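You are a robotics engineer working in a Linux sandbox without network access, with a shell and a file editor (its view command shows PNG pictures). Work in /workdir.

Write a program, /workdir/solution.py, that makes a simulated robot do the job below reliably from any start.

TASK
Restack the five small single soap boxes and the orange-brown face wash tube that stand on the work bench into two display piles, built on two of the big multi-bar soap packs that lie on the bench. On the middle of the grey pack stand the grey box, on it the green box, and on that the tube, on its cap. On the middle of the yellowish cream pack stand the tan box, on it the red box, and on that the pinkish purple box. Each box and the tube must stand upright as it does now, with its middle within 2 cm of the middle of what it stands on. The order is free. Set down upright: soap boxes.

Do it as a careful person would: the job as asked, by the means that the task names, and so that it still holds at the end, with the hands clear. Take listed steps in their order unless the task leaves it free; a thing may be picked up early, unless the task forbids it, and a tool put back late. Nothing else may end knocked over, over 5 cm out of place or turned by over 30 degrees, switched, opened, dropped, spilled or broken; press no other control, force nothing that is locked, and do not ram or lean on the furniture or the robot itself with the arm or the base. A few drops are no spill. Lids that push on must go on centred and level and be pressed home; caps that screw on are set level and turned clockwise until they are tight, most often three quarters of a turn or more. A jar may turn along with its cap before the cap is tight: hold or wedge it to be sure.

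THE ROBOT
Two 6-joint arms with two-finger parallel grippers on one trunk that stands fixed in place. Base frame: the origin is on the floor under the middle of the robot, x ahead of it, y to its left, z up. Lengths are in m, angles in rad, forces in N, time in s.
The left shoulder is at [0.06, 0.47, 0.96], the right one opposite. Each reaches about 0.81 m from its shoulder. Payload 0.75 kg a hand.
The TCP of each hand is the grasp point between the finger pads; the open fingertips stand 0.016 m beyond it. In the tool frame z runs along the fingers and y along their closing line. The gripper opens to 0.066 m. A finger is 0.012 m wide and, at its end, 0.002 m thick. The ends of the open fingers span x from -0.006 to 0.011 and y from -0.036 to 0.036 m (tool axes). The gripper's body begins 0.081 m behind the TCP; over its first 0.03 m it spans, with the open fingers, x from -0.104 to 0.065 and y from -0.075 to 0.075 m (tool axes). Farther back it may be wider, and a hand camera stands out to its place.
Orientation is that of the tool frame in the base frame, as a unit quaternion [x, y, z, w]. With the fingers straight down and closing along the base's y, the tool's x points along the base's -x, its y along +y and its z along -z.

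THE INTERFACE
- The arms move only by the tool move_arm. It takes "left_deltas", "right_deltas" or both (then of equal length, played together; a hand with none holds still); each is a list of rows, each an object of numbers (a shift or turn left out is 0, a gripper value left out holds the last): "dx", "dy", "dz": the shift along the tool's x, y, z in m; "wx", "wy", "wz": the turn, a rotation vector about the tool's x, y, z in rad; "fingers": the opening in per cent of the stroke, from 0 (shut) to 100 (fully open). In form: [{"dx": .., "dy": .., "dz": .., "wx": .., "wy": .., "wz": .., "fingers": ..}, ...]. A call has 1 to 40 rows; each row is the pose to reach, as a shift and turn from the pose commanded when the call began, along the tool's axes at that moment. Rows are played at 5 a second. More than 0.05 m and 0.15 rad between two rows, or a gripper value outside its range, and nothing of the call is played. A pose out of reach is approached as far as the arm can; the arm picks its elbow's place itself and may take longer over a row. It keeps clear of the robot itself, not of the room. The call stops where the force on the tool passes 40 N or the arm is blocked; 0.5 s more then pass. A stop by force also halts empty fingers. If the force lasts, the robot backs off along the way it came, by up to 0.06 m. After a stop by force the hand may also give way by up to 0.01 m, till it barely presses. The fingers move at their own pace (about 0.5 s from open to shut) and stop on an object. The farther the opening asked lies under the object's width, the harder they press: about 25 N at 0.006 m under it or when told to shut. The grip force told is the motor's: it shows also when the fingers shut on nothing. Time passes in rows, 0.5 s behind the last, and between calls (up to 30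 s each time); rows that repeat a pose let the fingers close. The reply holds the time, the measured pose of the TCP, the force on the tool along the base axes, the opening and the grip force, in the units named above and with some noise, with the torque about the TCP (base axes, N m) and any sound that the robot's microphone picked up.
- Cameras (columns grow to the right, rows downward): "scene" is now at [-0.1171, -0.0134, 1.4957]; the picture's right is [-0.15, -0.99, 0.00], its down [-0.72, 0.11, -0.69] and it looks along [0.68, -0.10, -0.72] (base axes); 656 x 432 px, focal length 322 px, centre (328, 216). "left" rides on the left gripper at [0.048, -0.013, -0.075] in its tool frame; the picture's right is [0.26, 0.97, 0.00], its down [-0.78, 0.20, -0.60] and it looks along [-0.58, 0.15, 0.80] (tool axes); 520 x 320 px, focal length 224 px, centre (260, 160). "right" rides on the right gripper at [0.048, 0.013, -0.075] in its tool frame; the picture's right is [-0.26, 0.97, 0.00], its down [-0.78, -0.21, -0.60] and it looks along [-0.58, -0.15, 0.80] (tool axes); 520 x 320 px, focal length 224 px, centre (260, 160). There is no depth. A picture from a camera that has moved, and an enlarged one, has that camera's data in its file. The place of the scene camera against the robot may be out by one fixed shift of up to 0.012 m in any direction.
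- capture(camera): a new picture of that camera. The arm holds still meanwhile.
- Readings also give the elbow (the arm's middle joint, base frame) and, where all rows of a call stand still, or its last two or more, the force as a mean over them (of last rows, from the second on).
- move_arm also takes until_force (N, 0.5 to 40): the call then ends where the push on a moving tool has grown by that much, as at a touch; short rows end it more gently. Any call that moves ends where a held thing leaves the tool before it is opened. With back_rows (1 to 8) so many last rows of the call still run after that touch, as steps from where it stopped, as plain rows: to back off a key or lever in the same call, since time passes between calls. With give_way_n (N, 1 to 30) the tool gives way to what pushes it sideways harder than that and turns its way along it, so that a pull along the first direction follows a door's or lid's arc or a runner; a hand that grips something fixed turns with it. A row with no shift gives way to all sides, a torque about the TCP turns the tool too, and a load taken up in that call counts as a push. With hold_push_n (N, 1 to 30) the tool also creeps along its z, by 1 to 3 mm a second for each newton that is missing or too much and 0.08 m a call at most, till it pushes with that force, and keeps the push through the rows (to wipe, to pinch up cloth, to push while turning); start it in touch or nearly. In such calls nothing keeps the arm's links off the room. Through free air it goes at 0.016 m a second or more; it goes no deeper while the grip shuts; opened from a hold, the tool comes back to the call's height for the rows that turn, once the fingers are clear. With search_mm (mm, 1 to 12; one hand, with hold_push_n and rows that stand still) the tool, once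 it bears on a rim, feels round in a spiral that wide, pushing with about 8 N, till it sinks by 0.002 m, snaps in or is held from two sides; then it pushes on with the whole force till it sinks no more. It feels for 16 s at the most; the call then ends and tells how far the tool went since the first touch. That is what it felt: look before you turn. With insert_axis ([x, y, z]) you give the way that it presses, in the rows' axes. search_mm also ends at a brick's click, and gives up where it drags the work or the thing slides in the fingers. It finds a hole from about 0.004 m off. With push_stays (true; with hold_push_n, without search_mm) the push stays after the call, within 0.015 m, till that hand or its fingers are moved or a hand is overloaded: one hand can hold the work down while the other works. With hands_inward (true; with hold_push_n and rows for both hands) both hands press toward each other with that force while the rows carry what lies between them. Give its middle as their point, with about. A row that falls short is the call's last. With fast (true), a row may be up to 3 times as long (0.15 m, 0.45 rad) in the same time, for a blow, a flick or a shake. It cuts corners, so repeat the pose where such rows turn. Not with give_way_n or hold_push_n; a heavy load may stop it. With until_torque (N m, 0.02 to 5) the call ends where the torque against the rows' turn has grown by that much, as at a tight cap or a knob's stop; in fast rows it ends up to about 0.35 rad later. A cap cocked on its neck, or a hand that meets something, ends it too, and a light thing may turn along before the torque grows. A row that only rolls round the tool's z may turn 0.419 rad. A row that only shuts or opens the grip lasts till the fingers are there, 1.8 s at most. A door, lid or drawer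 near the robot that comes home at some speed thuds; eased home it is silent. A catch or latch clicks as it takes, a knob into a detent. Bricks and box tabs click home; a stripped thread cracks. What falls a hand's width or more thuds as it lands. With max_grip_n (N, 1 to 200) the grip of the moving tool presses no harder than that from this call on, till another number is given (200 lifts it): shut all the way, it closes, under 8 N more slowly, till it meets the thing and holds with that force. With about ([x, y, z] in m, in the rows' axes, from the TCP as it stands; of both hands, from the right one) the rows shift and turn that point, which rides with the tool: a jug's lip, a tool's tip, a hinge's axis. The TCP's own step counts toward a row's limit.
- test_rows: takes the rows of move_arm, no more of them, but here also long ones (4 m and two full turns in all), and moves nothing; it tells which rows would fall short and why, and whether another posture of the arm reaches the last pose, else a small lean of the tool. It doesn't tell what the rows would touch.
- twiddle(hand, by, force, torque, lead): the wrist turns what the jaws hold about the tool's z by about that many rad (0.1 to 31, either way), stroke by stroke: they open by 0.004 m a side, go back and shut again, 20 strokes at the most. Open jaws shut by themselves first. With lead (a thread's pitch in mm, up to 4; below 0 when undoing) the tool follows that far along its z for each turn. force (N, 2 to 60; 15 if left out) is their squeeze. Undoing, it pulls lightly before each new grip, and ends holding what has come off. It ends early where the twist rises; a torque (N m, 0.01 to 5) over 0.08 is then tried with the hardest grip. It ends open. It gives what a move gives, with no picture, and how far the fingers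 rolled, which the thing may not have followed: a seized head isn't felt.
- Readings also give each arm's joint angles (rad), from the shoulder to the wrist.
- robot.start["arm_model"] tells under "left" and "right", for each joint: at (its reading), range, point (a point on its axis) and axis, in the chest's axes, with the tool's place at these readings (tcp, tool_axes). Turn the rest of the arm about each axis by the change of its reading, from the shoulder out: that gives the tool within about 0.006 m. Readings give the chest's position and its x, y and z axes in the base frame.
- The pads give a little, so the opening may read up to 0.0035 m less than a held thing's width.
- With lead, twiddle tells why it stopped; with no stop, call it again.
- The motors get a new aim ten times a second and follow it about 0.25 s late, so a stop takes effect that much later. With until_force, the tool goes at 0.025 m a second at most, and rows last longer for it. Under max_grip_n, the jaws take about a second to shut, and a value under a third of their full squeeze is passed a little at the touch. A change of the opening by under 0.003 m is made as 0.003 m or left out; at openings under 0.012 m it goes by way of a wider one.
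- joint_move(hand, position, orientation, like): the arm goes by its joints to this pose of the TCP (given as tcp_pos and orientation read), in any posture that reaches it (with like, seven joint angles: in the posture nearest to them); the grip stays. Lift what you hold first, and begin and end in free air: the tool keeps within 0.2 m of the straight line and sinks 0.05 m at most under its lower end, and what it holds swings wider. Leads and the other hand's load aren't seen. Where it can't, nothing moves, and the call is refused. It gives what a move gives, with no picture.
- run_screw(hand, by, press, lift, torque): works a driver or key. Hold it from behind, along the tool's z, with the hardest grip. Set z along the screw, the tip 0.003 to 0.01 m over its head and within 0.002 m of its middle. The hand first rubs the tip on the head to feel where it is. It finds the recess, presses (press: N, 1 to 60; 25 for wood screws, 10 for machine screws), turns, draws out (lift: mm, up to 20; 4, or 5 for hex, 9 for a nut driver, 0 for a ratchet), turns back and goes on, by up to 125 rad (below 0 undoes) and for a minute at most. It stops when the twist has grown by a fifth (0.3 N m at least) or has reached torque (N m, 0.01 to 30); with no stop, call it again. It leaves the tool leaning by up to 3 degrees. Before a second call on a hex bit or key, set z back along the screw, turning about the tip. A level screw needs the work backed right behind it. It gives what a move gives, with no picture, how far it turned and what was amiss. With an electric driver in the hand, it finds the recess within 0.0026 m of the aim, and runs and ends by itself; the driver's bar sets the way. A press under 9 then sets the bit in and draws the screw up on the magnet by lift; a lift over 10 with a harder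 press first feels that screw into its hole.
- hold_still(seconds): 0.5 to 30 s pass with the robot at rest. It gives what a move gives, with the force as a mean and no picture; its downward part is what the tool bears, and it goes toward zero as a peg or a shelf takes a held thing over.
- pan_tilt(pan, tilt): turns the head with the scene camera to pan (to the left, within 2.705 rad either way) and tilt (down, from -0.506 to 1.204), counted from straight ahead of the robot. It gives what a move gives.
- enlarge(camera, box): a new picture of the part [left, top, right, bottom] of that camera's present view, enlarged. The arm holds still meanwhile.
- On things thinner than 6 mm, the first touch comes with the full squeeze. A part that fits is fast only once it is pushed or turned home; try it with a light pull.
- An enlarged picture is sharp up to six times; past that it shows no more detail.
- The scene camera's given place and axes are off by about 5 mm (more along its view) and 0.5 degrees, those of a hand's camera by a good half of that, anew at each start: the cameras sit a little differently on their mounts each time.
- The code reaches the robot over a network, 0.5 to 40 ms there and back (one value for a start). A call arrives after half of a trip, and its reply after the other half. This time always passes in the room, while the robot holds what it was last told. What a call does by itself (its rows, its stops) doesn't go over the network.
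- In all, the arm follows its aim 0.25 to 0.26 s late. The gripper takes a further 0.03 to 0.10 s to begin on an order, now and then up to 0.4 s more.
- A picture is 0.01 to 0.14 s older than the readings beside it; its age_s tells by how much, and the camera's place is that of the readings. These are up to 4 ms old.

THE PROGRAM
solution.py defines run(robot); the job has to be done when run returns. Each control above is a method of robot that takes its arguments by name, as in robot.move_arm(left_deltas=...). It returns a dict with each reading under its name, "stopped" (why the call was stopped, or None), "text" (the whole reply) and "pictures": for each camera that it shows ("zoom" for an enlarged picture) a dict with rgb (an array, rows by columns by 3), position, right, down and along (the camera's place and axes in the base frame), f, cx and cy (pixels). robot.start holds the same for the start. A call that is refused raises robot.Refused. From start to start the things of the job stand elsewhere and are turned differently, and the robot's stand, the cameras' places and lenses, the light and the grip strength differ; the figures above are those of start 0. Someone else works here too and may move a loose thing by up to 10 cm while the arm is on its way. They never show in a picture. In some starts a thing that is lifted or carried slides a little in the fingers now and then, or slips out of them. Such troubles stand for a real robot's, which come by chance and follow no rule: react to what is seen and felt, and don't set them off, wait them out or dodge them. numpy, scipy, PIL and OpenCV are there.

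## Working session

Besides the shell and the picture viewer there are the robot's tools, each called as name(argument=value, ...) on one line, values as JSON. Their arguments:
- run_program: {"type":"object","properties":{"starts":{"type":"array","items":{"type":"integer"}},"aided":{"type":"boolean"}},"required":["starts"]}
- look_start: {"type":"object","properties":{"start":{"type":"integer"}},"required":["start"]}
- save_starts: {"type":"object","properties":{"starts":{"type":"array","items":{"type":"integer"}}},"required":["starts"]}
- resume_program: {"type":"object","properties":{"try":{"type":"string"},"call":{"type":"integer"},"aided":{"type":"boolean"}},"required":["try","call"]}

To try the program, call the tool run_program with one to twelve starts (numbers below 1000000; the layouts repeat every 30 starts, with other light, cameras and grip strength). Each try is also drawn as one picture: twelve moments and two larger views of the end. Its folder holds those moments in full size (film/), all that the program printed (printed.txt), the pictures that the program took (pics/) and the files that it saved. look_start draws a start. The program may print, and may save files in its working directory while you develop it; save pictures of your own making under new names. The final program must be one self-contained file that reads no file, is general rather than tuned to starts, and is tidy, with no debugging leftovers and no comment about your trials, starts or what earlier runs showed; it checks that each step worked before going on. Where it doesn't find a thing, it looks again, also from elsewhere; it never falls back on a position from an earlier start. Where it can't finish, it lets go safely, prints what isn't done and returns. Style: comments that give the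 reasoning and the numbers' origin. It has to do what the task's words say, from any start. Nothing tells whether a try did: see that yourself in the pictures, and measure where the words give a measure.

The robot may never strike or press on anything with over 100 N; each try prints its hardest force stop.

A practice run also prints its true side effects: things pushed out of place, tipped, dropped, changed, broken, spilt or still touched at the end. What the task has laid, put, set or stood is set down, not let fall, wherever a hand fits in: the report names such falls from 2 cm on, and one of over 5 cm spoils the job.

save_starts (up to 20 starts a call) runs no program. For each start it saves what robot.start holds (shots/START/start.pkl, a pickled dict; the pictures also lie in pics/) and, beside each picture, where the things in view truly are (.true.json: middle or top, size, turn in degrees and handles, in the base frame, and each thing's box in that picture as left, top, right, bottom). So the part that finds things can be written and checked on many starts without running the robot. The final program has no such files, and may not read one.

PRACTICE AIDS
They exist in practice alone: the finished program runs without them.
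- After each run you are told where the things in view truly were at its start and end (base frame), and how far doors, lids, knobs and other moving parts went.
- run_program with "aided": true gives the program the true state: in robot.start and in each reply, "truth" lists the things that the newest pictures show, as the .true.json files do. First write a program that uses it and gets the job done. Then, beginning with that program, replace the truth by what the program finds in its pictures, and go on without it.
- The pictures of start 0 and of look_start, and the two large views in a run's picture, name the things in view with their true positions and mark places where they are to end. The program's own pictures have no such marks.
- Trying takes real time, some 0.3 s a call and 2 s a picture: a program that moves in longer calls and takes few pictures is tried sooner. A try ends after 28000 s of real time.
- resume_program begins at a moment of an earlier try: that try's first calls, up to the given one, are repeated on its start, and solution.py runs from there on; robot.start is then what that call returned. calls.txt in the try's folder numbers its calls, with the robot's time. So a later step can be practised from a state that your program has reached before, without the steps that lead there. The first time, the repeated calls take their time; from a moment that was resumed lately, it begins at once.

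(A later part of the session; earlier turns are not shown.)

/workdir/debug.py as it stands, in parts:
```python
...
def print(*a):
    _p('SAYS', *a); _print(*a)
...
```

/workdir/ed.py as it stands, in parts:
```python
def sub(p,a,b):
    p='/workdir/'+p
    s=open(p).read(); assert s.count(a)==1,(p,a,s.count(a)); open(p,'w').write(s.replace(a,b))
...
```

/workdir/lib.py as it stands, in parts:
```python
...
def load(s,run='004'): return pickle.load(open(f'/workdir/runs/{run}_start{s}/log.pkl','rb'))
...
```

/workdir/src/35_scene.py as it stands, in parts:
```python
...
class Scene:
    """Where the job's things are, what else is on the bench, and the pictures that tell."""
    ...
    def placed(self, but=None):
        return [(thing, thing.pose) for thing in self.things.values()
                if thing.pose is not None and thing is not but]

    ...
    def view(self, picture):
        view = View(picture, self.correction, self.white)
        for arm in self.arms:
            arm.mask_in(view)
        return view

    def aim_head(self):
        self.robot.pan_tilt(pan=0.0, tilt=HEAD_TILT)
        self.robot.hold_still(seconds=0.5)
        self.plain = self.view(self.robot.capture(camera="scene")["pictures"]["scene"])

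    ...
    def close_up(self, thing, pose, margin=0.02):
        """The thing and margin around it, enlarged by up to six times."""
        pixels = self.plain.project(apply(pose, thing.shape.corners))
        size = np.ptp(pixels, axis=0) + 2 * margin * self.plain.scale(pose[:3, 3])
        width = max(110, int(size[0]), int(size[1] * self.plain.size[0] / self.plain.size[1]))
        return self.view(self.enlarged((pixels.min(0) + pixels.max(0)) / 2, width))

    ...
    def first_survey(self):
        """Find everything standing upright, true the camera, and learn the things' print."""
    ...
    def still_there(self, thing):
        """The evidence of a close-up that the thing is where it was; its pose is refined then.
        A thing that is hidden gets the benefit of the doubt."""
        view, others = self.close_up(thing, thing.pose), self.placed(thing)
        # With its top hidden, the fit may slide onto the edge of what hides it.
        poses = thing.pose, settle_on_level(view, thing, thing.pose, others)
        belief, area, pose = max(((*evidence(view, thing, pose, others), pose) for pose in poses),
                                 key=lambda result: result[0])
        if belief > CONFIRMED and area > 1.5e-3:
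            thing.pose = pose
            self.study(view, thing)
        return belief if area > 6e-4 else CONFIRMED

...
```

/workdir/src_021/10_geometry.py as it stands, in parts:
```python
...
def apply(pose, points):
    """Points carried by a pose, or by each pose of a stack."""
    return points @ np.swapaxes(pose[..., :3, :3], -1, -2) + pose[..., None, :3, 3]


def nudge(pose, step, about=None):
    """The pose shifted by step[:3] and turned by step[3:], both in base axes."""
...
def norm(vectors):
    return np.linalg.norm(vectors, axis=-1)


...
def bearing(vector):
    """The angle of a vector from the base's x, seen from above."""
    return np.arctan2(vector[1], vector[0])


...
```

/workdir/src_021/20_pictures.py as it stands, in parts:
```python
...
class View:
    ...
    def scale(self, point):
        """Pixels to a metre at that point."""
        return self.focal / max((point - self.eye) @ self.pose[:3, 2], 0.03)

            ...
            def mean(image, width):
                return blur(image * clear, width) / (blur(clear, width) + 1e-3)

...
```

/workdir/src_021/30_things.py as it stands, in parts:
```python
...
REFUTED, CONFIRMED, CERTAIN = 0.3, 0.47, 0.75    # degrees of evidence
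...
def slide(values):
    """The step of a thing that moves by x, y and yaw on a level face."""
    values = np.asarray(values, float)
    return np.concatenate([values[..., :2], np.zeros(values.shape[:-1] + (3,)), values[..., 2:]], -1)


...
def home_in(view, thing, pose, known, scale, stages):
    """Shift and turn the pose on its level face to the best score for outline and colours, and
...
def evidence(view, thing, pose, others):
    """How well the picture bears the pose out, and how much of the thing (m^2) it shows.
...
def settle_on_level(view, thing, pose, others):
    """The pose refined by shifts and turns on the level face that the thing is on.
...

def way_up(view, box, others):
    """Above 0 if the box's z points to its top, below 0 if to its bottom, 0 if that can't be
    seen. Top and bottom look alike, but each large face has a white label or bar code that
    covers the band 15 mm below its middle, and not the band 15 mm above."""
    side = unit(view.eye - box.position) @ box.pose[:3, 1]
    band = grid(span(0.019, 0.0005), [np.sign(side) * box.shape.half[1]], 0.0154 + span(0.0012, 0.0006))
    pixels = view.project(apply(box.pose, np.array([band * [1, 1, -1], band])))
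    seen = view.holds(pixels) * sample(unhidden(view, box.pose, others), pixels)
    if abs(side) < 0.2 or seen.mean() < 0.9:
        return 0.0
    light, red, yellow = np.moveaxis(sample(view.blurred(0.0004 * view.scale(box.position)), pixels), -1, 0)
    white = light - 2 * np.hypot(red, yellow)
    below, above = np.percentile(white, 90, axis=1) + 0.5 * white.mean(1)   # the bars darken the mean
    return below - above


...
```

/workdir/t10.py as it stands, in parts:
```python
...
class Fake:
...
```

View /workdir/pics/a.png

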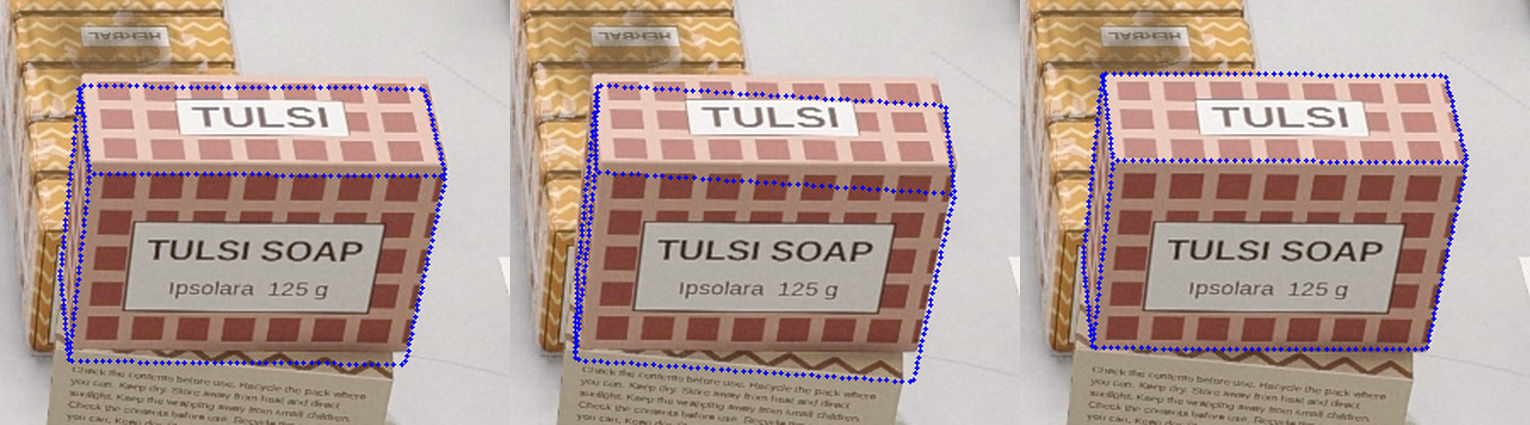

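```bash
cd /workdir; export OMP_NUM_THREADS=1 OPENBLAS_NUM_THREADS=1; cat t10.py; head -30 runs/026_start127/calls.txt | cut -c1-120
```

```text
# survey against stored pictures: zooms are cut from the stored close-ups
from lib import *
import time,sys
CAM=pickle.load(open('cam2.pkl','rb'));np.set_printoptions(suppress=True,linewidth=200,precision=1)
class Fake:
    def __init__(s,L): s.L=L
    def pan_tilt(s,**k):pass
    def hold_still(s,**k):pass
    def capture(s,**k):return s.L[2][1]
    def enlarge(s,camera,box):
        c=s.L[2][1]['pictures']['scene'];k=656/(box[2]-box[0]);o=dict(c,f=c['f']*k,cx=(c['cx']-box[0])*k,cy=(c['cy']-box[1])*k)
        out=np.zeros((432,656,3),np.uint8)
        for p in [c]+[r['pictures']['zoom'] for t,r,_ in s.L if t=='tile' or (t.startswith('obj') and k>3)]:
            a=o['f']/p['f'];M=np.array([[a,0,o['cx']-.5-a*(p['cx']-.5)],[0,a,o['cy']-.5-a*(p['cy']-.5)]])
            cv2.warpAffine(p['rgb'],M,(656,432),out,cv2.INTER_CUBIC,cv2.BORDER_TRANSPARENT)
        return {'pictures':{'zoom':dict(o,rgb=out)}}
if __name__=='__main__':
  ims=[];SC={}
  for s in range(12):
    L=load(s);TR={t['name']:t for t in L[2][1]['truth']};S=Scene(Fake(L),[]);t0=time.time();S.aim_head();S.first_survey()
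    C=CAM[s]@np.linalg.inv(S.plain.pose)
    E=np.array([(C@t.pose-tframe(TR[TRUE[n]]))[:3,3]*1e3 if t.pose is not None else [999]*3 for n,t in S.things.items()])
    print(s,'err z',E[:,2].mean().round(1),'tilt %.2f'%np.degrees(tilt(C)),'max',np.abs(E-E.mean(0)).max().round(1),np.round(S.walls,2).tolist(),'%.0fs'%(time.time()-t0))
    h=(S.clutter<0).sum(2);im=np.dstack([np.clip(h*20,0,255),S.on_bench*60+150*np.any([distance_to(t,p,CELLS[:,:,2])<0 for t,p in S.placed()],0),S.was_bare*80]).astype(np.uint8)[::-1,::-1];ims.append(im.copy())
  mont(ims,'pics/a.png',4,2.5)
1 0.8 s joint_move
2 4.1 s move_arm
3 4.9 s joint_move
4 8.0 s move_arm
5 9.1 s pan_tilt
6 10.1 s hold_still
7 10.1 s capture
8 10.2 s enlarge
9 10.3 s enlarge
10 10.3 s enlarge
11 11.5 s enlarge
12 12.6 s enlarge
13 13.8 s enlarge
14 14.6 s enlarge
15 15.9 s enlarge
16 16.1 s enlarge
17 17.6 s enlarge
18 19.8 s enlarge
19 20.1 s enlarge
20 21.3 s enlarge
21 22.6 s enlarge
22 22.9 s enlarge
23 23.1 s enlarge
24 23.3 s enlarge
25 23.5 s enlarge
26 23.8 s enlarge
27 24.0 s enlarge
28 24.2 s enlarge
29 24.5 s enlarge
30 24.5 s enlarge
```

```bash
cd /workdir; export OMP_NUM_THREADS=1 OPENBLAS_NUM_THREADS=1; cat > t53.py <<'E'
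from t10 import *
cv2.setNumThreads(1)
rng=np.random.default_rng(int(sys.argv[1])); R=[]
for s in range(int(sys.argv[1]),12,2):
    L=load(s);S=Scene(Fake(L),[]);S.aim_head();S.first_survey()
    for name,th in S.things.items():
        true=th.pose; others=S.placed(th); v=S.close_up(th,true,0.05)
        for k in range(24):
            d=rng.uniform(0.002,0.012) if k<8 else rng.uniform(0.012,0.07); a=rng.uniform(0,6.3)
            P=nudge(true,slide([d*np.cos(a),d*np.sin(a),rng.normal()*(0.03 if k<8 else 0.1)]))
            def J(Q): return evidence(v,th,Q,others)[0],norm(apply(Q,th.shape.corners)-apply(true,th.shape.corners)).max() if not th.is_tube else norm(Q[:3,3]-true[:3,3])
            sc=v.scale(P[:3,3]); t0=time.time()
            A=max(J(P),J(settle_on_level(v,th,P,others))); t1=time.time()
            B=J(settle_on_level(v,th,home_in(v,th,P,others,sc,[(0.008,0.002,0.12,0.04)])[1],others)); t2=time.time()
            W=J(settle_on_level(v,th,home_in(v,th,P,others,sc,[(0.032,0.004,0.3,0.1),(0.004,0.002,0.08,0.04)])[1],others)); t3=time.time()
            R.append((name,d,A,B,W,(t1-t0,t2-t1,t3-t2),J(true)[0]))
pickle.dump(R,open(f'res{sys.argv[1]}.pkl','wb'))
E
(python t53.py 0 & python t53.py 1; wait); cat > t54.py <<'E'
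import pickle,numpy as np
R=pickle.load(open('res0.pkl','rb'))+pickle.load(open('res1.pkl','rb'))
print(np.mean([r[5] for r in R],0))
for kind in ('box','pack','tube'):
  print(kind,'true belief',np.percentile([r[6] for r in R if r[0].endswith(kind)],[0,10,50]).round(2))
  for lo,hi in ((0,.006),(.006,.012),(.012,.035),(.035,1)):
    X=[r for r in R if r[0].endswith(kind) and lo<=r[1]<hi]; out=[]
    for f in (lambda r:r[2],lambda r:max(r[2],r[3]),lambda r:max(r[2],r[4])):
        Y=np.array([f(r) for r in X]); bad=Y[:,1]>.004
        out.append('ok %3d%% wrong>.47 %3d%% wrong>.3 %3d%% max %.2f'%(100*(~bad&(Y[:,0]>.47)).mean(),100*(bad&(Y[:,0]>.47)).mean(),100*(bad&(Y[:,0]>.3)).mean(),Y[bad,0].max(initial=0)))
    print('  ',lo,len(X),' | '.join(out))
E
python t54.py
```

```text
[0.05068302 0.06249396 0.10652672]
box true belief [1.31 1.35 1.41]
   0 185 ok 100% wrong>.47   0% wrong>.3   0% max 0.00 | ok 100% wrong>.47   0% wrong>.3   0% max 0.00 | ok 100% wrong>.47   0% wrong>.3   0% max 0.00
   0.006 295 ok  48% wrong>.47  27% wrong>.3  36% max 0.68 | ok 100% wrong>.47   0% wrong>.3   0% max 0.00 | ok 100% wrong>.47   0% wrong>.3   0% max 0.00
   0.012 405 ok   0% wrong>.47   7% wrong>.3  16% max 0.64 | ok  30% wrong>.47  15% wrong>.3  28% max 0.69 | ok 100% wrong>.47   0% wrong>.3   0% max 0.00
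   0.035 555 ok   0% wrong>.47   0% wrong>.3   1% max 0.43 | ok   0% wrong>.47   0% wrong>.3   7% max 0.49 | ok  35% wrong>.47  10% wrong>.3  23% max 0.65
pack true belief [1.15 1.19 1.24]
   0 82 ok  98% wrong>.47   0% wrong>.3   1% max 0.46 | ok 100% wrong>.47   0% wrong>.3   0% max 0.00 | ok 100% wrong>.47   0% wrong>.3   0% max 0.00
   0.006 110 ok  62% wrong>.47  10% wrong>.3  15% max 0.72 | ok 100% wrong>.47   0% wrong>.3   0% max 0.00 | ok 100% wrong>.47   0% wrong>.3   0% max 0.00
   0.012 153 ok   1% wrong>.47   8% wrong>.3  21% max 0.76 | ok  33% wrong>.47  21% wrong>.3  28% max 0.79 | ok 100% wrong>.47   0% wrong>.3   0% max 0.00
   0.035 231 ok   0% wrong>.47   3% wrong>.3   6% max 0.67 | ok   0% wrong>.47  15% wrong>.3  19% max 0.79 | ok  38% wrong>.47  26% wrong>.3  34% max 0.79
tube true belief [1.04 1.08 1.25]
   0 27 ok 100% wrong>.47   0% wrong>.3   0% max 0.00 | ok 100% wrong>.47   0% wrong>.3   0% max 0.00 | ok 100% wrong>.47   0% wrong>.3   0% max 0.00
   0.006 69 ok  78% wrong>.47   0% wrong>.3   1% max 0.39 | ok 100% wrong>.47   0% wrong>.3   0% max 0.00 | ok 100% wrong>.47   0% wrong>.3   0% max 0.00
   0.012 76 ok   6% wrong>.47  10% wrong>.3  15% max 0.78 | ok  42% wrong>.47  23% wrong>.3  28% max 0.78 | ok 100% wrong>.47   0% wrong>.3   0% max 0.00
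   0.035 116 ok   0% wrong>.47   0% wrong>.3   5% max 0.44 | ok   0% wrong>.47   9% wrong>.3  18% max 0.66 | ok  46% wrong>.47  23% wrong>.3  36% max 0.90
```

```bash
cd /workdir; export OMP_NUM_THREADS=1 OPENBLAS_NUM_THREADS=1; python - <<'E'
from ed import *
sub('src/35_scene.py','''        view, others = self.close_up(thing, thing.pose), self.placed(thing)
        # With its top hidden, the fit may slide onto the edge of what hides it.
        poses = thing.pose, settle_on_level(view, thing, thing.pose, others)
        belief, area, pose = max(((*evidence(view, thing, pose, others), pose) for pose in poses),
                                 key=lambda result: result[0])
''','''        view = self.close_up(thing, thing.pose)
        belief, area, pose = verify(view, thing, self.placed(thing))
''')
sub('src/30_things.py','''def way_up(view, box, others):''','''def verify(view, thing, others):
    """The evidence that the thing is where it was, the area shown and its exact pose."""
    def judged(pose):
        return (*evidence(view, thing, pose, others), pose)

    # With its top hidden, the fit may slide onto the edge of what hides it.
    belief, area, pose = max(judged(thing.pose), judged(settle_on_level(view, thing, thing.pose, others)),
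                             key=lambda result: result[0])
    # Print that is off by a whole period (10 mm on a box, a 27 mm bar in a pack) still gives
    # up to 0.8. It is found out by a place nearby that does better.
    if REFUTED < belief < 0.85 and area > 1.5e-3:
        stages = [(0.032, 0.004, 0.3, 0.1), (0.004, 0.002, 0.08, 0.04)]
        rival = home_in(view, thing, pose, others, view.scale(thing.position), stages)[1]
        rival_belief, rival_area, _ = judged(settle_on_level(view, thing, rival, others))
        if rival_belief > max(belief + 0.1, CONFIRMED) and rival_area > 1.5e-3:
            belief = 0.0
    return belief, area, pose


def way_up(view, box, others):''')
E
cat > t55.py <<'E'
from t10 import *
cv2.setNumThreads(1)
rng=np.random.default_rng(int(sys.argv[1])); R=[]
for s in range(int(sys.argv[1]),12,2):
    L=load(s);S=Scene(Fake(L),[]);S.aim_head();S.first_survey()
    for name,th in S.things.items():
        true=th.pose; others=S.placed(th)
        for k in range(40):
            d=rng.uniform(0.002,0.012) if k<8 else rng.uniform(0.012,0.1); a=rng.uniform(0,6.3)
            if k>=32: a=bearing(true[:3,1])+np.pi*(k%2)+rng.normal()*.08
            th.pose=nudge(true,slide([d*np.cos(a),d*np.sin(a),rng.normal()*(0.03 if k<8 or k>=32 else 0.1)]))
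            b,ar,Q=verify(S.close_up(th,th.pose),th,others)
            R.append((name,d,b,norm(Q[:3,3]-true[:3,3]),k>=32))
        th.pose=true
pickle.dump(R,open(f'res{sys.argv[1]}.pkl','wb'))
E
(python t55.py 0 & python t55.py 1; wait); python - <<'E'
import pickle,numpy as np
R=pickle.load(open('res0.pkl','rb'))+pickle.load(open('res1.pkl','rb'))
for kind in ('box','pack','tube'):
  for lo,hi,al in ((0,.006,0),(.006,.012,0),(.012,.035,0),(.035,1,0),(0,1,1)):
    Y=np.array([r[2:4] for r in R if r[0].endswith(kind) and lo<=r[1]<hi and r[4]==al]); bad=Y[:,1]>.004
    print(kind,lo,al,len(Y),'ok %3d%% wrong>.47 %.1f%% wrong>.3 %.1f%% max %.2f'%(100*(~bad&(Y[:,0]>.47)).mean(),100*(bad&(Y[:,0]>.47)).mean(),100*(bad&(Y[:,0]>.3)).mean(),Y[bad,0].max(initial=0)))
E
```

```text
box 0 0 199 ok 100% wrong>.47 0.0% wrong>.3 0.0% max 0.00
box 0.006 0 281 ok  49% wrong>.47 0.0% wrong>.3 0.0% max 0.30
box 0.012 0 369 ok   0% wrong>.47 0.0% wrong>.3 0.0% max 0.30
box 0.035 0 1071 ok   0% wrong>.47 0.0% wrong>.3 0.5% max 0.46
box 0 1 480 ok   0% wrong>.47 0.2% wrong>.3 0.6% max 0.70
pack 0 0 83 ok 100% wrong>.47 0.0% wrong>.3 0.0% max 0.00
pack 0.006 0 109 ok  51% wrong>.47 0.0% wrong>.3 0.0% max 0.29
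pack 0.012 0 147 ok   0% wrong>.47 0.0% wrong>.3 0.0% max 0.30
pack 0.035 0 429 ok   0% wrong>.47 1.4% wrong>.3 2.1% max 0.63
pack 0 1 192 ok   0% wrong>.47 3.6% wrong>.3 9.4% max 0.58
tube 0 0 36 ok 100% wrong>.47 0.0% wrong>.3 0.0% max 0.00
tube 0.006 0 60 ok  76% wrong>.47 0.0% wrong>.3 0.0% max 0.27
tube 0.012 0 80 ok   3% wrong>.47 0.0% wrong>.3 0.0% max 0.19
tube 0.035 0 208 ok   0% wrong>.47 0.0% wrong>.3 0.5% max 0.40
tube 0 1 96 ok   0% wrong>.47 0.0% wrong>.3 0.0% max 0.06
```

```bash
cd /workdir && ls && cat build.sh && ./build.sh x && wc -l solution.py && python unused.py
```

```text
a.txt
b.txt
build.sh
cam.pkl
cam2.pkl
collect1.py
debug.py
ed.py
exp2.py
exp3.py
faces0.pkl
faces1.pkl
kin.py
lib.py
mont.py
mv.py
odd.sh
pics
replay.py
replay2.py
res0.pkl
res1.pkl
rs.py
runs
shots
solution.py
src
src_012
src_014
src_016
src_019
src_021
start0
t1.py
t10.py
t11.py
t11b.py
t12.py
t13.py
t14.py
t15.py
t16.py
t17.py
t18.py
t19.py
t2.py
t20.py
t21.py
t22.py
t23.py
t24.py
t25.py
t26.py
t27.py
t28.py
t29.py
t3.py
t30.py
t30b.py
t31.py
t32.py
t33.py
t34.py
t35.py
t36.py
t37.py
t38.py
t39.py
t4.py
t40.py
t41.py
t42.py
t43.py
t44.py
t45.py
t46.py
t47.py
t48.py
t49.py
t5.py
t50.py
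t51.py
t52.py
t53.py
t54.py
t55.py
t6.py
t7.py
t8.py
t9.py
tr.py
tt.sh
tubes.pkl
unused.py
vis0.py
#!/bin/bash
# build.sh final | build.sh FLAGS
cd /workdir
python - "$1" <<'P'
import sys,glob
parts=[open(f).read().strip('\n') for f in sorted(glob.glob('src/[0-9]*.py'))]
s='\n\n\n'.join(parts)+'\n'
if sys.argv[1]!='final': s+=open('debug.py').read()+'_FLAGS = %r\n'%sys.argv[1]
compile(s,'solution.py','exec');open('solution.py','w').write(s);print(len(s.splitlines()),'lines')
P
2179 lines
2179 solution.py
unused def _keep
_ev unused {'a', 'b', 'view'}
_surveyed unused {'b', 'r'}
_keep unused {'b'}
```

```bash
cd /workdir && cat src/10_geometry.py src/20_pictures.py
```

```text
"""Restack five soap boxes and a face wash tube into two piles on two soap packs.

Seeing    The things' sizes and colours are known. The head's camera finds each by its colours,
          fits its outline in an enlarged picture and learns its print, by which any camera
          then tracks it. Whatever else is on the bench is mapped as clutter.
Moving    The arms' readings are some degrees off and their joints stick. Each hand's camera
          measures the first against the things, and the commands make up for the second.
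Planning  Each move gets the arm, grasp and way that leave the most room. A thing that can't
          go straight to its pile is first stood on the bench and taken anew.
Checking  The head looks over all things before each move, and at their neighbours before
          each touch; a load is checked all along its way. After any trouble the hands draw
          back, and the job goes on from what the cameras then show.

Lengths are in m and angles in rad. A pose is a 4 x 4 matrix in the base frame; a step is a
shift and a rotation vector. A box's x runs along it, its y across it and its z to its top.
"""
from collections import Counter, namedtuple
from contextlib import suppress

import cv2
import numpy as np
from scipy.ndimage import distance_transform_edt, map_coordinates
from scipy.optimize import least_squares
from scipy.spatial.transform import Rotation


class Trouble(Exception):
    """A step did not work out; the job takes a fresh look and plans again."""


class Awkward(Trouble):
    """A load sits in the fingers so that it can't be set down where it should."""


# ---------------------------------------------------------------- geometry

UP = np.array([0.0, 0.0, 1.0])
BENCH_Z = 0.85                          # height of the bench top
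BENCH_X, BENCH_Y = (0.20, 0.76), (-0.70, 0.70)   # where the arms can reach it


def turn(vector):
    """Rotation matrix (or a stack of them) of a rotation vector."""
    return Rotation.from_rotvec(vector).as_matrix()


def turn_vector(matrix):
    return Rotation.from_matrix(matrix).as_rotvec()


def frame(position, axes=np.eye(3)):
    pose = np.eye(4)
    pose[:3, :3], pose[:3, 3] = axes, position
    return pose


def apply(pose, points):
    """Points carried by a pose, or by each pose of a stack."""
    return points @ np.swapaxes(pose[..., :3, :3], -1, -2) + pose[..., None, :3, 3]


def nudge(pose, step, about=None):
    """The pose shifted by step[:3] and turned by step[3:], both in base axes."""
    step = np.asarray(step, float)
    about = pose[:3, 3] if about is None else about
    spin = turn(step[..., 3:])
    out = np.broadcast_to(pose, step.shape[:-1] + (4, 4)).copy()
    out[..., :3, :3] = spin @ pose[:3, :3]
    out[..., :3, 3] = about + spin @ (pose[:3, 3] - about) + step[..., :3]
    return out


def shifted(pose, shift):
    return frame(pose[:3, 3] + shift, pose[:3, :3])


def difference(start, end, about=None):
    """The step that nudges start onto end."""
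    about = start[:3, 3] if about is None else about
    spin = end[:3, :3] @ start[:3, :3].T
    return np.r_[end[:3, 3] - about - spin @ (start[:3, 3] - about), turn_vector(spin)]


def tilt(pose):
    """The angle by which the pose's z is off the vertical."""
    return np.arccos(np.clip(pose[2, 2], -1, 1))


def norm(vectors):
    return np.linalg.norm(vectors, axis=-1)


def unit(vectors):
    return vectors / np.maximum(norm(vectors), 1e-12)[..., None]


def bearing(vector):
    """The angle of a vector from the base's x, seen from above."""
    return np.arctan2(vector[1], vector[0])


def grid(*axes):
    """Every combination of the values, one to a row."""
    return np.stack(np.meshgrid(*axes, indexing="ij"), -1).reshape(-1, len(axes))


def span(reach, step):
    """Values from -reach to reach, a step apart."""
    count = int(round(reach / step))
    return np.arange(-count, count + 1) * step


class Shape:
    """A solid lofted through level rings of corners, with its middle at the origin.
    The ring numbered seam shows as an edge although the surface is smooth there."""

    def __init__(self, rings, seam=None):
        rings = np.asarray(rings, float)
        levels, n = rings.shape[:2]
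        self.corners = rings.reshape(-1, 3)
        self.half = np.abs(self.corners).max(0)
        faces = [[i * n + j, i * n + (j + 1) % n, (i + 1) * n + (j + 1) % n, (i + 1) * n + j]
                 for i in range(levels - 1) for j in range(n)]
        faces += [list(range(n))[::-1], list(range((levels - 1) * n, levels * n))]
        self.faces = [self.corners[face] for face in faces]
        self.middles = np.array([face.mean(0) for face in self.faces])
        self.normals = unit(np.array([np.cross(face, np.roll(face, -1, 0)).sum(0)
                                      for face in self.faces]))
        beside = {}
        for index, face in enumerate(faces):
            for a, b in zip(face, np.roll(face, -1)):
                beside.setdefault((min(a, b), max(a, b)), []).append(index)
        self.ends, self.beside = np.array(list(beside)), np.array(list(beside.values()))
        cosines = np.prod(self.normals[self.beside], axis=1).sum(1)
        self.sharp = (cosines < 0.5) | (self.ends // n == seam).all(1)

    def edges(self, pose, eye, step):
        """Points along the edges seen from eye, their directions, and which are outline."""
        eye = (eye - pose[:3, 3]) @ pose[:3, :3]
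        first, second = (((eye - self.middles) * self.normals).sum(1) > 0)[self.beside].T
        seen = np.flatnonzero((first != second) | (first & second & self.sharp))
        a, b = np.moveaxis(self.corners[self.ends[seen]], 1, 0)
        counts = np.maximum(1, np.round(norm(b - a) / step)).astype(int)
        edge = np.repeat(np.arange(len(seen)), counts)
        share = np.concatenate([(np.arange(count) + 0.5) / count for count in counts])
        return a[edge] + share[:, None] * (b - a)[edge], unit(b - a)[edge], (first != second)[seen][edge]

    def surface(self, step):
        """Points about a step apart on the four-sided faces, and their normals."""
        points, normals = [], []
        for face, normal in zip(self.faces, self.normals):
            if len(face) == 4:
                counts = [max(1, int(round(norm(face[k] - face[0]) / step))) for k in (1, 3)]
                s, t = grid(*[(np.arange(c) + 0.5) / c for c in counts]).T[..., None]
                points.append((1 - t) * ((1 - s) * face[0] + s * face[1])
                              + t * ((1 - s) * face[3] + s * face[2]))
                normals.append(np.tile(normal, (len(s), 1)))
        return np.concatenate(points), np.concatenate(normals)


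def cuboid(*size):
    corners = [(1, 1), (-1, 1), (-1, -1), (1, -1)]
    return Shape(np.array([[(x, y, z) for x, y in corners] for z in (-1, 1)]) * size / 2)


# The tube's elliptic sections as fitted to its outline: height over the foot of the cap,
# half the width along the crimp (its x) and half the thickness across it (its y).
CAP = 0.018         # the cap's height
TUBE_SECTIONS = np.array([(0.0, 0.0212, 0.0212), (CAP, 0.0218, 0.0218), (0.05, 0.0237, 0.0207),
                          (0.08, 0.0258, 0.017), (0.11, 0.028, 0.0115), (0.14, 0.0302, 0.0062),
                          (0.17, 0.0322, 0.001)])


def tube_shape():
    angles = np.arange(24) * np.pi / 12
    return Shape([np.c_[a * np.cos(angles), b * np.sin(angles), np.full(24, z - 0.085)]
                  for z, a, b in TUBE_SECTIONS], seam=1)


# ---------------------------------------------------------------- pictures

def blur(image, sigma):
    return cv2.GaussianBlur(image, (0, 0), max(sigma, 0.3))


def sample(image, pixels):
    """The image's values at an array of (column, row) places."""
    flat = pixels.reshape(-1, 2).astype(np.float32)
    count = len(flat)
    flat = np.resize(flat, (count // 1024 + 1, 1024, 2))    # remap takes no very long rows
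    values = cv2.remap(image, flat, None, cv2.INTER_LINEAR, borderMode=cv2.BORDER_REPLICATE)
    return values.reshape((-1,) + image.shape[2:])[:count].reshape(pixels.shape[:-1] + image.shape[2:])


def square(side):
    return np.ones((max(1, int(side)),) * 2, np.uint8)


# Logarithms of red, green and blue to lightness, redness and yellowness.
OPPONENT = np.array([[1 / 3, 1, 0.5], [1 / 3, -1, 0.5], [1 / 3, 0, -1]], np.float32)


class View:
    """A picture and its camera. Colours are logarithms counted from the bench top's,
    which takes out the light and the camera's brightness and colour cast."""

    def __init__(self, picture, correction=np.eye(4), white=None):
        axes = np.array([picture["right"], picture["down"], picture["along"]]).T
        self.pose = correction @ frame(picture["position"], Rotation.from_matrix(axes).as_matrix())
        self.focal = picture["f"]
        self.centre = np.array([picture["cx"], picture["cy"]]) - 0.5
        self.size = np.array(picture["rgb"].shape[1::-1])
        colour = np.log(picture["rgb"].astype(np.float32) + 12) @ OPPONENT   # 12 tames dark grain
        self.white = self.bench_colour(colour) if white is None else white
        self.colour = colour - self.white
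        self.clear = np.ones(self.size[::-1], np.float32)       # 0 where the robot is in the way
        self.cache = {}

    @property
    def eye(self):
        return self.pose[:3, 3]

    def project(self, points):
        local = (points - self.eye) @ self.pose[:3, :3]
        return local[..., :2] / np.maximum(local[..., 2:], 1e-3) * self.focal + self.centre

    def scale(self, point):
        """Pixels to a metre at that point."""
        return self.focal / max((point - self.eye) @ self.pose[:3, 2], 0.03)

    def holds(self, pixels):
        return ((pixels > 2) & (pixels < self.size - 3)).all(-1)

    def bench_colour(self, colour):
        """Most of the bench is bare, and lighter than what stands on it or hides it."""
        pixels = self.project(grid(np.arange(0.3, 0.7, 0.01), np.arange(-0.6, 0.6, 0.01), [BENCH_Z]))
        pixels = pixels[self.holds(pixels)]
        values = sample(colour, pixels) if len(pixels) > 50 else colour.reshape(-1, 3)
        return np.median(values[values[:, 0] >= np.median(values[:, 0])], axis=0)

    def blurred(self, sigma):
        key = round(np.log2(max(sigma, 0.5)) * 4)
        if key not in self.cache:
            self.cache[key] = blur(self.colour, 2 ** (key / 4))
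        return self.cache[key]

    def hull(self, points):
        """The polygon around the points in the picture."""
        return cv2.convexHull(np.clip(self.project(points), -1e4, 1e4).astype(np.int32))

    def discs(self, middles, radii):
        """A picture that is 1 on these balls."""
        image = np.zeros(self.size[::-1], np.uint8)
        for middle, radius in zip(middles, radii):
            column, row = np.clip(self.project(middle), -1e4, 1e4).astype(int)
            cv2.circle(image, (column, row), int(radius * self.scale(middle)), 1, -1)
        return image

    def mask_robot(self, possible, certain=0):
        """The robot is black in broad patches. So are bar codes and print in the shade,
        so black counts only in the part of the picture where the robot possibly is."""
        light, red, yellow = np.moveaxis(self.blurred(1.5), -1, 0)
        black = ((light < -1.0) & (np.hypot(red, yellow) < 0.13)).astype(np.uint8)
        black = cv2.morphologyEx(black, cv2.MORPH_OPEN, square(7))
        self.clear *= 1 - cv2.dilate(black & possible | certain, square(9))

    def detail(self, sigma):
        """Lightness at the scale of sigma pixels, less shading, in units of its local contrast."""
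        key = ("detail", round(np.log2(max(sigma, 0.7)) * 4))
        if key not in self.cache:
            sigma, clear = 2 ** (key[1] / 4), self.clear

            def mean(image, width):
                return blur(image * clear, width) / (blur(clear, width) + 1e-3)

            band = mean(self.colour[..., 0], sigma) - mean(self.colour[..., 0], 3 * sigma)
            self.cache[key] = clear * band / np.sqrt(mean(band ** 2, 4 * sigma) + 0.015 ** 2)
        return self.cache[key]

    def features(self, scale):
        """Colour and busyness of print, both over about 3 mm at scale pixels to a metre."""
        if "features" not in self.cache:
            band = (self.blurred(0.0008 * scale) - self.blurred(0.0025 * scale))[..., 0]
            self.cache["features"] = np.dstack([self.blurred(0.003 * scale),
                                                np.sqrt(blur(band ** 2, 0.003 * scale))])
        return self.cache["features"]

    def bare(self, scale):
        """1 where the picture shows bare bench: pale, grey and unprinted."""
        light, red, yellow, busy = np.moveaxis(self.features(scale), -1, 0)
        return ((light > -0.35) & (np.hypot(red, yellow) < 0.05) & (busy < 0.035)).astype(np.uint8)


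def contrast(step):
    """Size of a colour step; hue counts more, as shadows leave it alone."""
    return np.sqrt(step[..., 0] ** 2 + 3 * (step[..., 1:] ** 2).sum(-1))
```

run_program(starts=[140,141,142,143,144,145], aided=true)

```text
start 140: the program ran to its end; ended at 500 s after 461 calls; force stops 0; side effects: none; picture: runs/027_start140/film.png
truly, at the start (base frame, m): menthol soap box middle [0.388, 0.182, 0.882], turned 90.0 degrees; dusty rose soap pack middle [0.586, 0.09, 0.879], turned 96.0 degrees; shea soap box middle [0.428, -0.148, 0.882], turned 90.0 degrees; dusty lemon soap pack middle [0.565, -0.074, 0.878], turned 95.0 degrees; aloe soap box middle [0.357, 0.335, 0.882], turned 90.0 degrees; tulsi soap box middle [0.418, -0.293, 0.882], turned 90.0 degrees; honey soap box middle [0.544, -0.299, 0.882], turned 90.0 degrees; clay face wash tube middle [0.474, 0.455, 0.935], turned -107.0 degrees
truly, at the end (base frame, m): menthol soap box middle [0.587, 0.089, 0.941], turned -38.0 degrees; dusty rose soap pack middle [0.586, 0.09, 0.879], turned 96.0 degrees; shea soap box middle [0.565, -0.072, 0.938], turned -115.0 degrees; dusty lemon soap pack middle [0.565, -0.074, 0.878], turned 95.0 degrees; aloe soap box middle [0.59, 0.087, 1.005], turned -46.0 degrees; tulsi soap box middle [0.566, -0.075, 1.002], turned -114.0 degrees; honey soap box middle [0.572, -0.076, 1.066], turned -130.0 degrees; clay face wash tube middle [0.593, 0.086, 1.122], turned 119.0 degrees
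truly, parts that move: stamp's sprung foot slides from 0 (shut) to 12 (open) mm: -0 at the start, -0 to -0 on the way, -0 at the end; scan key slides from 0 (shut) to 2 (open) mm: -0 at the start, -0 to -0 on the way, -0 at the end; print key slides from 0 (shut) to 2 (open) mm: -0 at the start, -0 to -0 on the way, -0 at the end; kitchen scale tare button slides from 0 (shut) to 2 (open) mm: -0 at the start, -0 to -0 on the way, -0 at the end; spray bottle trigger turns from 0 (shut) to 20 (open) degrees: -0 at the start, -0 to -0 on the way, -0 at the end; label printer lid turns from 0 (shut) to 105 (open) degrees: -0 at the start, -0 to -0 on the way, -0 at the end; top pedestal drawer slides from 0 (shut) to 455 (open) mm: 0 at the start, 0 to 0 on the way, 0 at the end
Both piles stand.

start 141: the program ran to its end; ended at 434 s after 421 calls; force stops 0; side effects: none; picture: runs/027_start141/film.png
truly, at the start (base frame, m): menthol soap box middle [0.386, 0.194, 0.882], turned 90.0 degrees; dusty rose soap pack middle [0.527, 0.169, 0.879], turned -8.0 degrees; shea soap box middle [0.405, -0.063, 0.882], turned 90.0 degrees; dusty lemon soap pack middle [0.53, -0.021, 0.878], turned 44.0 degrees; aloe soap box middle [0.474, 0.326, 0.882], turned 90.0 degrees; tulsi soap box middle [0.357, -0.207, 0.882], turned 90.0 degrees; honey soap box middle [0.521, -0.309, 0.882], turned 90.0 degrees; clay face wash tube middle [0.578, 0.317, 0.935], turned 174.0 degrees
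truly, at the end (base frame, m): menthol soap box middle [0.529, 0.168, 0.941], turned -59.0 degrees; dusty rose soap pack middle [0.527, 0.169, 0.879], turned -8.0 degrees; shea soap box middle [0.531, -0.021, 0.938], turned 134.0 degrees; dusty lemon soap pack middle [0.53, -0.021, 0.878], turned 44.0 degrees; aloe soap box middle [0.532, 0.169, 1.005], turned 113.0 degrees; tulsi soap box middle [0.531, -0.02, 1.002], turned 66.0 degrees; honey soap box middle [0.533, -0.02, 1.066], turned -129.0 degrees; clay face wash tube middle [0.533, 0.168, 1.122], turned -164.0 degrees
truly, parts that move: stamp's sprung foot slides from 0 (shut) to 12 (open) mm: -0 at the start, -0 to -0 on the way, -0 at the end; scan key slides from 0 (shut) to 2 (open) mm: -0 at the start, -0 to -0 on the way, -0 at the end; label printer lid turns from 0 (shut) to 105 (open) degrees: -0 at the start, -0 to -0 on the way, -0 at the end; kitchen scale tare button slides from 0 (shut) to 2 (open) mm: -0 at the start, -0 to -0 on the way, -0 at the end; print key slides from 0 (shut) to 2 (open) mm: -0 at the start, -0 to -0 on the way, -0 at the end; top pedestal drawer slides from 0 (shut) to 455 (open) mm: 0 at the start, 0 to 0 on the way, 0 at the end; spray bottle trigger turns from 0 (shut) to 20 (open) degrees: -0 at the start, -0 to -0 on the way, -0 at the end
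Both piles stand.

start 142: the program ran to its end; ended at 404 s after 385 calls; force stops 0; side effects: none; picture: runs/027_start142/film.png
truly, at the start (base frame, m): menthol soap box middle [0.449, 0.151, 0.882], turned 90.0 degrees; dusty rose soap pack middle [0.595, 0.264, 0.879], turned -16.0 degrees; shea soap box middle [0.458, -0.019, 0.882], turned 90.0 degrees; dusty lemon soap pack middle [0.605, 0.008, 0.878], turned -23.0 degrees; aloe soap box middle [0.472, 0.397, 0.882], turned 90.0 degrees; tulsi soap box middle [0.619, -0.275, 0.882], turned 90.0 degrees; honey soap box middle [0.458, -0.227, 0.882], turned 90.0 degrees; clay face wash tube middle [0.5, 0.481, 0.935], turned -1.0 degrees
truly, at the end (base frame, m): menthol soap box middle [0.596, 0.263, 0.941], turned 105.0 degrees; dusty rose soap pack middle [0.595, 0.264, 0.879], turned -16.0 degrees; shea soap box middle [0.607, 0.009, 0.938], turned 120.0 degrees; dusty lemon soap pack middle [0.605, 0.008, 0.878], turned -23.0 degrees; aloe soap box middle [0.598, 0.263, 1.005], turned -59.0 degrees; tulsi soap box middle [0.61, 0.01, 1.002], turned 53.0 degrees; honey soap box middle [0.613, 0.011, 1.066], turned 53.0 degrees; clay face wash tube middle [0.601, 0.262, 1.122], turned 31.0 degrees
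truly, parts that move: stamp's sprung foot slides from 0 (shut) to 12 (open) mm: -0 at the start, -0 to -0 on the way, -0 at the end; scan key slides from 0 (shut) to 2 (open) mm: -0 at the start, -0 to -0 on the way, -0 at the end; kitchen scale tare button slides from 0 (shut) to 2 (open) mm: -0 at the start, -0 to -0 on the way, -0 at the end; print key slides from 0 (shut) to 2 (open) mm: -0 at the start, -0 to -0 on the way, -0 at the end; label printer lid turns from 0 (shut) to 105 (open) degrees: -0 at the start, -0 to -0 on the way, -0 at the end; top pedestal drawer slides from 0 (shut) to 455 (open) mm: 0 at the start, 0 to 0 on the way, 0 at the end; spray bottle trigger turns from 0 (shut) to 20 (open) degrees: -0 at the start, -0 to -0 on the way, -0 at the end
Trouble: the right arm fell short (stopped in row 6 (right hand): the held thing left the tool; the commanded pose is now the measured one).
Both piles stand.

start 143: the program ran to its end; ended at 362 s after 363 calls; force stops 0; side effects: none; picture: runs/027_start143/film.png
truly, at the start (base frame, m): menthol soap box middle [0.366, 0.178, 0.882], turned 90.0 degrees; dusty rose soap pack middle [0.477, 0.152, 0.879], turned -75.0 degrees; shea soap box middle [0.315, -0.067, 0.882], turned 90.0 degrees; dusty lemon soap pack middle [0.507, -0.181, 0.878], turned -166.0 degrees; aloe soap box middle [0.484, 0.362, 0.882], turned 90.0 degrees; tulsi soap box middle [0.413, -0.179, 0.882], turned 90.0 degrees; honey soap box middle [0.384, -0.332, 0.882], turned 90.0 degrees; clay face wash tube middle [0.421, 0.473, 0.935], turned -127.0 degrees; shelf care card middle [0.62, -0.22, 0.85], turned -90.0 degrees
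truly, at the end (base frame, m): menthol soap box middle [0.476, 0.152, 0.941], turned 82.0 degrees; dusty rose soap pack middle [0.477, 0.152, 0.879], turned -75.0 degrees; shea soap box middle [0.507, -0.178, 0.938], turned 58.0 degrees; dusty lemon soap pack middle [0.507, -0.181, 0.878], turned -166.0 degrees; aloe soap box middle [0.477, 0.151, 1.005], turned -89.0 degrees; tulsi soap box middle [0.506, -0.177, 1.002], turned -144.0 degrees; honey soap box middle [0.506, -0.179, 1.066], turned -130.0 degrees; clay face wash tube middle [0.48, 0.152, 1.122], turned 106.0 degrees
truly, parts that move: stamp's sprung foot slides from 0 (shut) to 12 (open) mm: -0 at the start, -0 to -0 on the way, -0 at the end; scan key slides from 0 (shut) to 2 (open) mm: -0 at the start, -0 to -0 on the way, -0 at the end; kitchen scale tare button slides from 0 (shut) to 2 (open) mm: -0 at the start, -0 to -0 on the way, -0 at the end; spray bottle trigger turns from 0 (shut) to 20 (open) degrees: -0 at the start, -0 to -0 on the way, -0 at the end; print key slides from 0 (shut) to 2 (open) mm: -0 at the start, -0 to -0 on the way, -0 at the end; top pedestal drawer slides from 0 (shut) to 455 (open) mm: 0 at the start, 0 to 0 on the way, 0 at the end
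Both piles stand.

start 144: the program ran to its end; ended at 356 s after 362 calls; force stops 0; side effects: none; picture: runs/027_start144/film.png
truly, at the start (base frame, m): menthol soap box middle [0.369, 0.105, 0.882], turned 90.0 degrees; dusty rose soap pack middle [0.589, 0.122, 0.879], turned -21.0 degrees; shea soap box middle [0.374, -0.098, 0.882], turned 90.0 degrees; dusty lemon soap pack middle [0.495, -0.106, 0.878], turned 47.0 degrees; aloe soap box middle [0.471, 0.129, 0.882], turned 90.0 degrees; tulsi soap box middle [0.432, -0.306, 0.882], turned 90.0 degrees; honey soap box middle [0.529, -0.315, 0.882], turned 90.0 degrees; clay face wash tube middle [0.439, 0.356, 0.935], turned -144.0 degrees
truly, at the end (base frame, m): menthol soap box middle [0.59, 0.121, 0.941], turned 122.0 degrees; dusty rose soap pack middle [0.589, 0.122, 0.879], turned -21.0 degrees; shea soap box middle [0.497, -0.104, 0.938], turned 84.0 degrees; dusty lemon soap pack middle [0.495, -0.106, 0.878], turned 47.0 degrees; aloe soap box middle [0.592, 0.121, 1.005], turned 129.0 degrees; tulsi soap box middle [0.499, -0.105, 1.002], turned -104.0 degrees; honey soap box middle [0.503, -0.104, 1.066], turned 84.0 degrees; clay face wash tube middle [0.591, 0.12, 1.122], turned 113.0 degrees
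truly, parts that move: stamp's sprung foot slides from 0 (shut) to 12 (open) mm: -0 at the start, -0 to -0 on the way, -0 at the end; spray bottle trigger turns from 0 (shut) to 20 (open) degrees: -0 at the start, -0 to -0 on the way, -0 at the end; scan key slides from 0 (shut) to 2 (open) mm: -0 at the start, -0 to -0 on the way, -0 at the end; kitchen scale tare button slides from 0 (shut) to 2 (open) mm: -0 at the start, -0 to -0 on the way, -0 at the end; print key slides from 0 (shut) to 2 (open) mm: -0 at the start, -0 to -0 on the way, -0 at the end; top pedestal drawer slides from 0 (shut) to 455 (open) mm: 0 at the start, 0 to 0 on the way, 0 at the end
Both piles stand.

start 145: the program ran to its end; ended at 358 s after 356 calls; force stops 0; side effects: none; picture: runs/027_start145/film.png
truly, at the start (base frame, m): menthol soap box middle [0.376, 0.251, 0.882], turned 90.0 degrees; dusty rose soap pack middle [0.535, 0.276, 0.879], turned 134.0 degrees; shea soap box middle [0.363, -0.015, 0.882], turned 90.0 degrees; dusty lemon soap pack middle [0.493, 0.006, 0.878], turned 153.0 degrees; aloe soap box middle [0.318, 0.373, 0.882], turned 90.0 degrees; tulsi soap box middle [0.413, -0.204, 0.882], turned 90.0 degrees; honey soap box middle [0.475, -0.37, 0.882], turned 90.0 degrees; clay face wash tube middle [0.475, 0.433, 0.935], turned 81.0 degrees; roll of labels middle [0.6, -0.61, 0.877], turned 90.0 degrees; self-inking stamp middle [0.62, -0.32, 0.894], turned -90.0 degrees; dusty aqua soap pack middle [0.67, 0.15, 0.878], turned 90.0 degrees
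truly, at the end (base frame, m): menthol soap box middle [0.538, 0.275, 0.941], turned 179.0 degrees; dusty rose soap pack middle [0.535, 0.276, 0.879], turned 134.0 degrees; shea soap box middle [0.494, 0.006, 0.938], turned 94.0 degrees; dusty lemon soap pack middle [0.493, 0.006, 0.878], turned 153.0 degrees; aloe soap box middle [0.54, 0.274, 1.005], turned -1.0 degrees; tulsi soap box middle [0.497, 0.006, 1.002], turned 71.0 degrees; honey soap box middle [0.502, 0.006, 1.066], turned -117.0 degrees; clay face wash tube middle [0.541, 0.274, 1.122], turned 112.0 degrees
truly, parts that move: stamp's sprung foot slides from 0 (shut) to 12 (open) mm: -0 at the start, -0 to -0 on the way, -0 at the end; print key slides from 0 (shut) to 2 (open) mm: -0 at the start, -0 to -0 on the way, -0 at the end; label printer lid turns from 0 (shut) to 105 (open) degrees: -0 at the start, -0 to -0 on the way, -0 at the end; spray bottle trigger turns from 0 (shut) to 20 (open) degrees: -0 at the start, -0 to -0 on the way, -0 at the end; scan key slides from 0 (shut) to 2 (open) mm: -0 at the start, -0 to -0 on the way, -0 at the end; kitchen scale tare button slides from 0 (shut) to 2 (open) mm: -0 at the start, -0 to -0 on the way, -0 at the end; top pedestal drawer slides from 0 (shut) to 455 (open) mm: 0 at the start, 0 to 0 on the way, 0 at the end
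Both piles stand.
```

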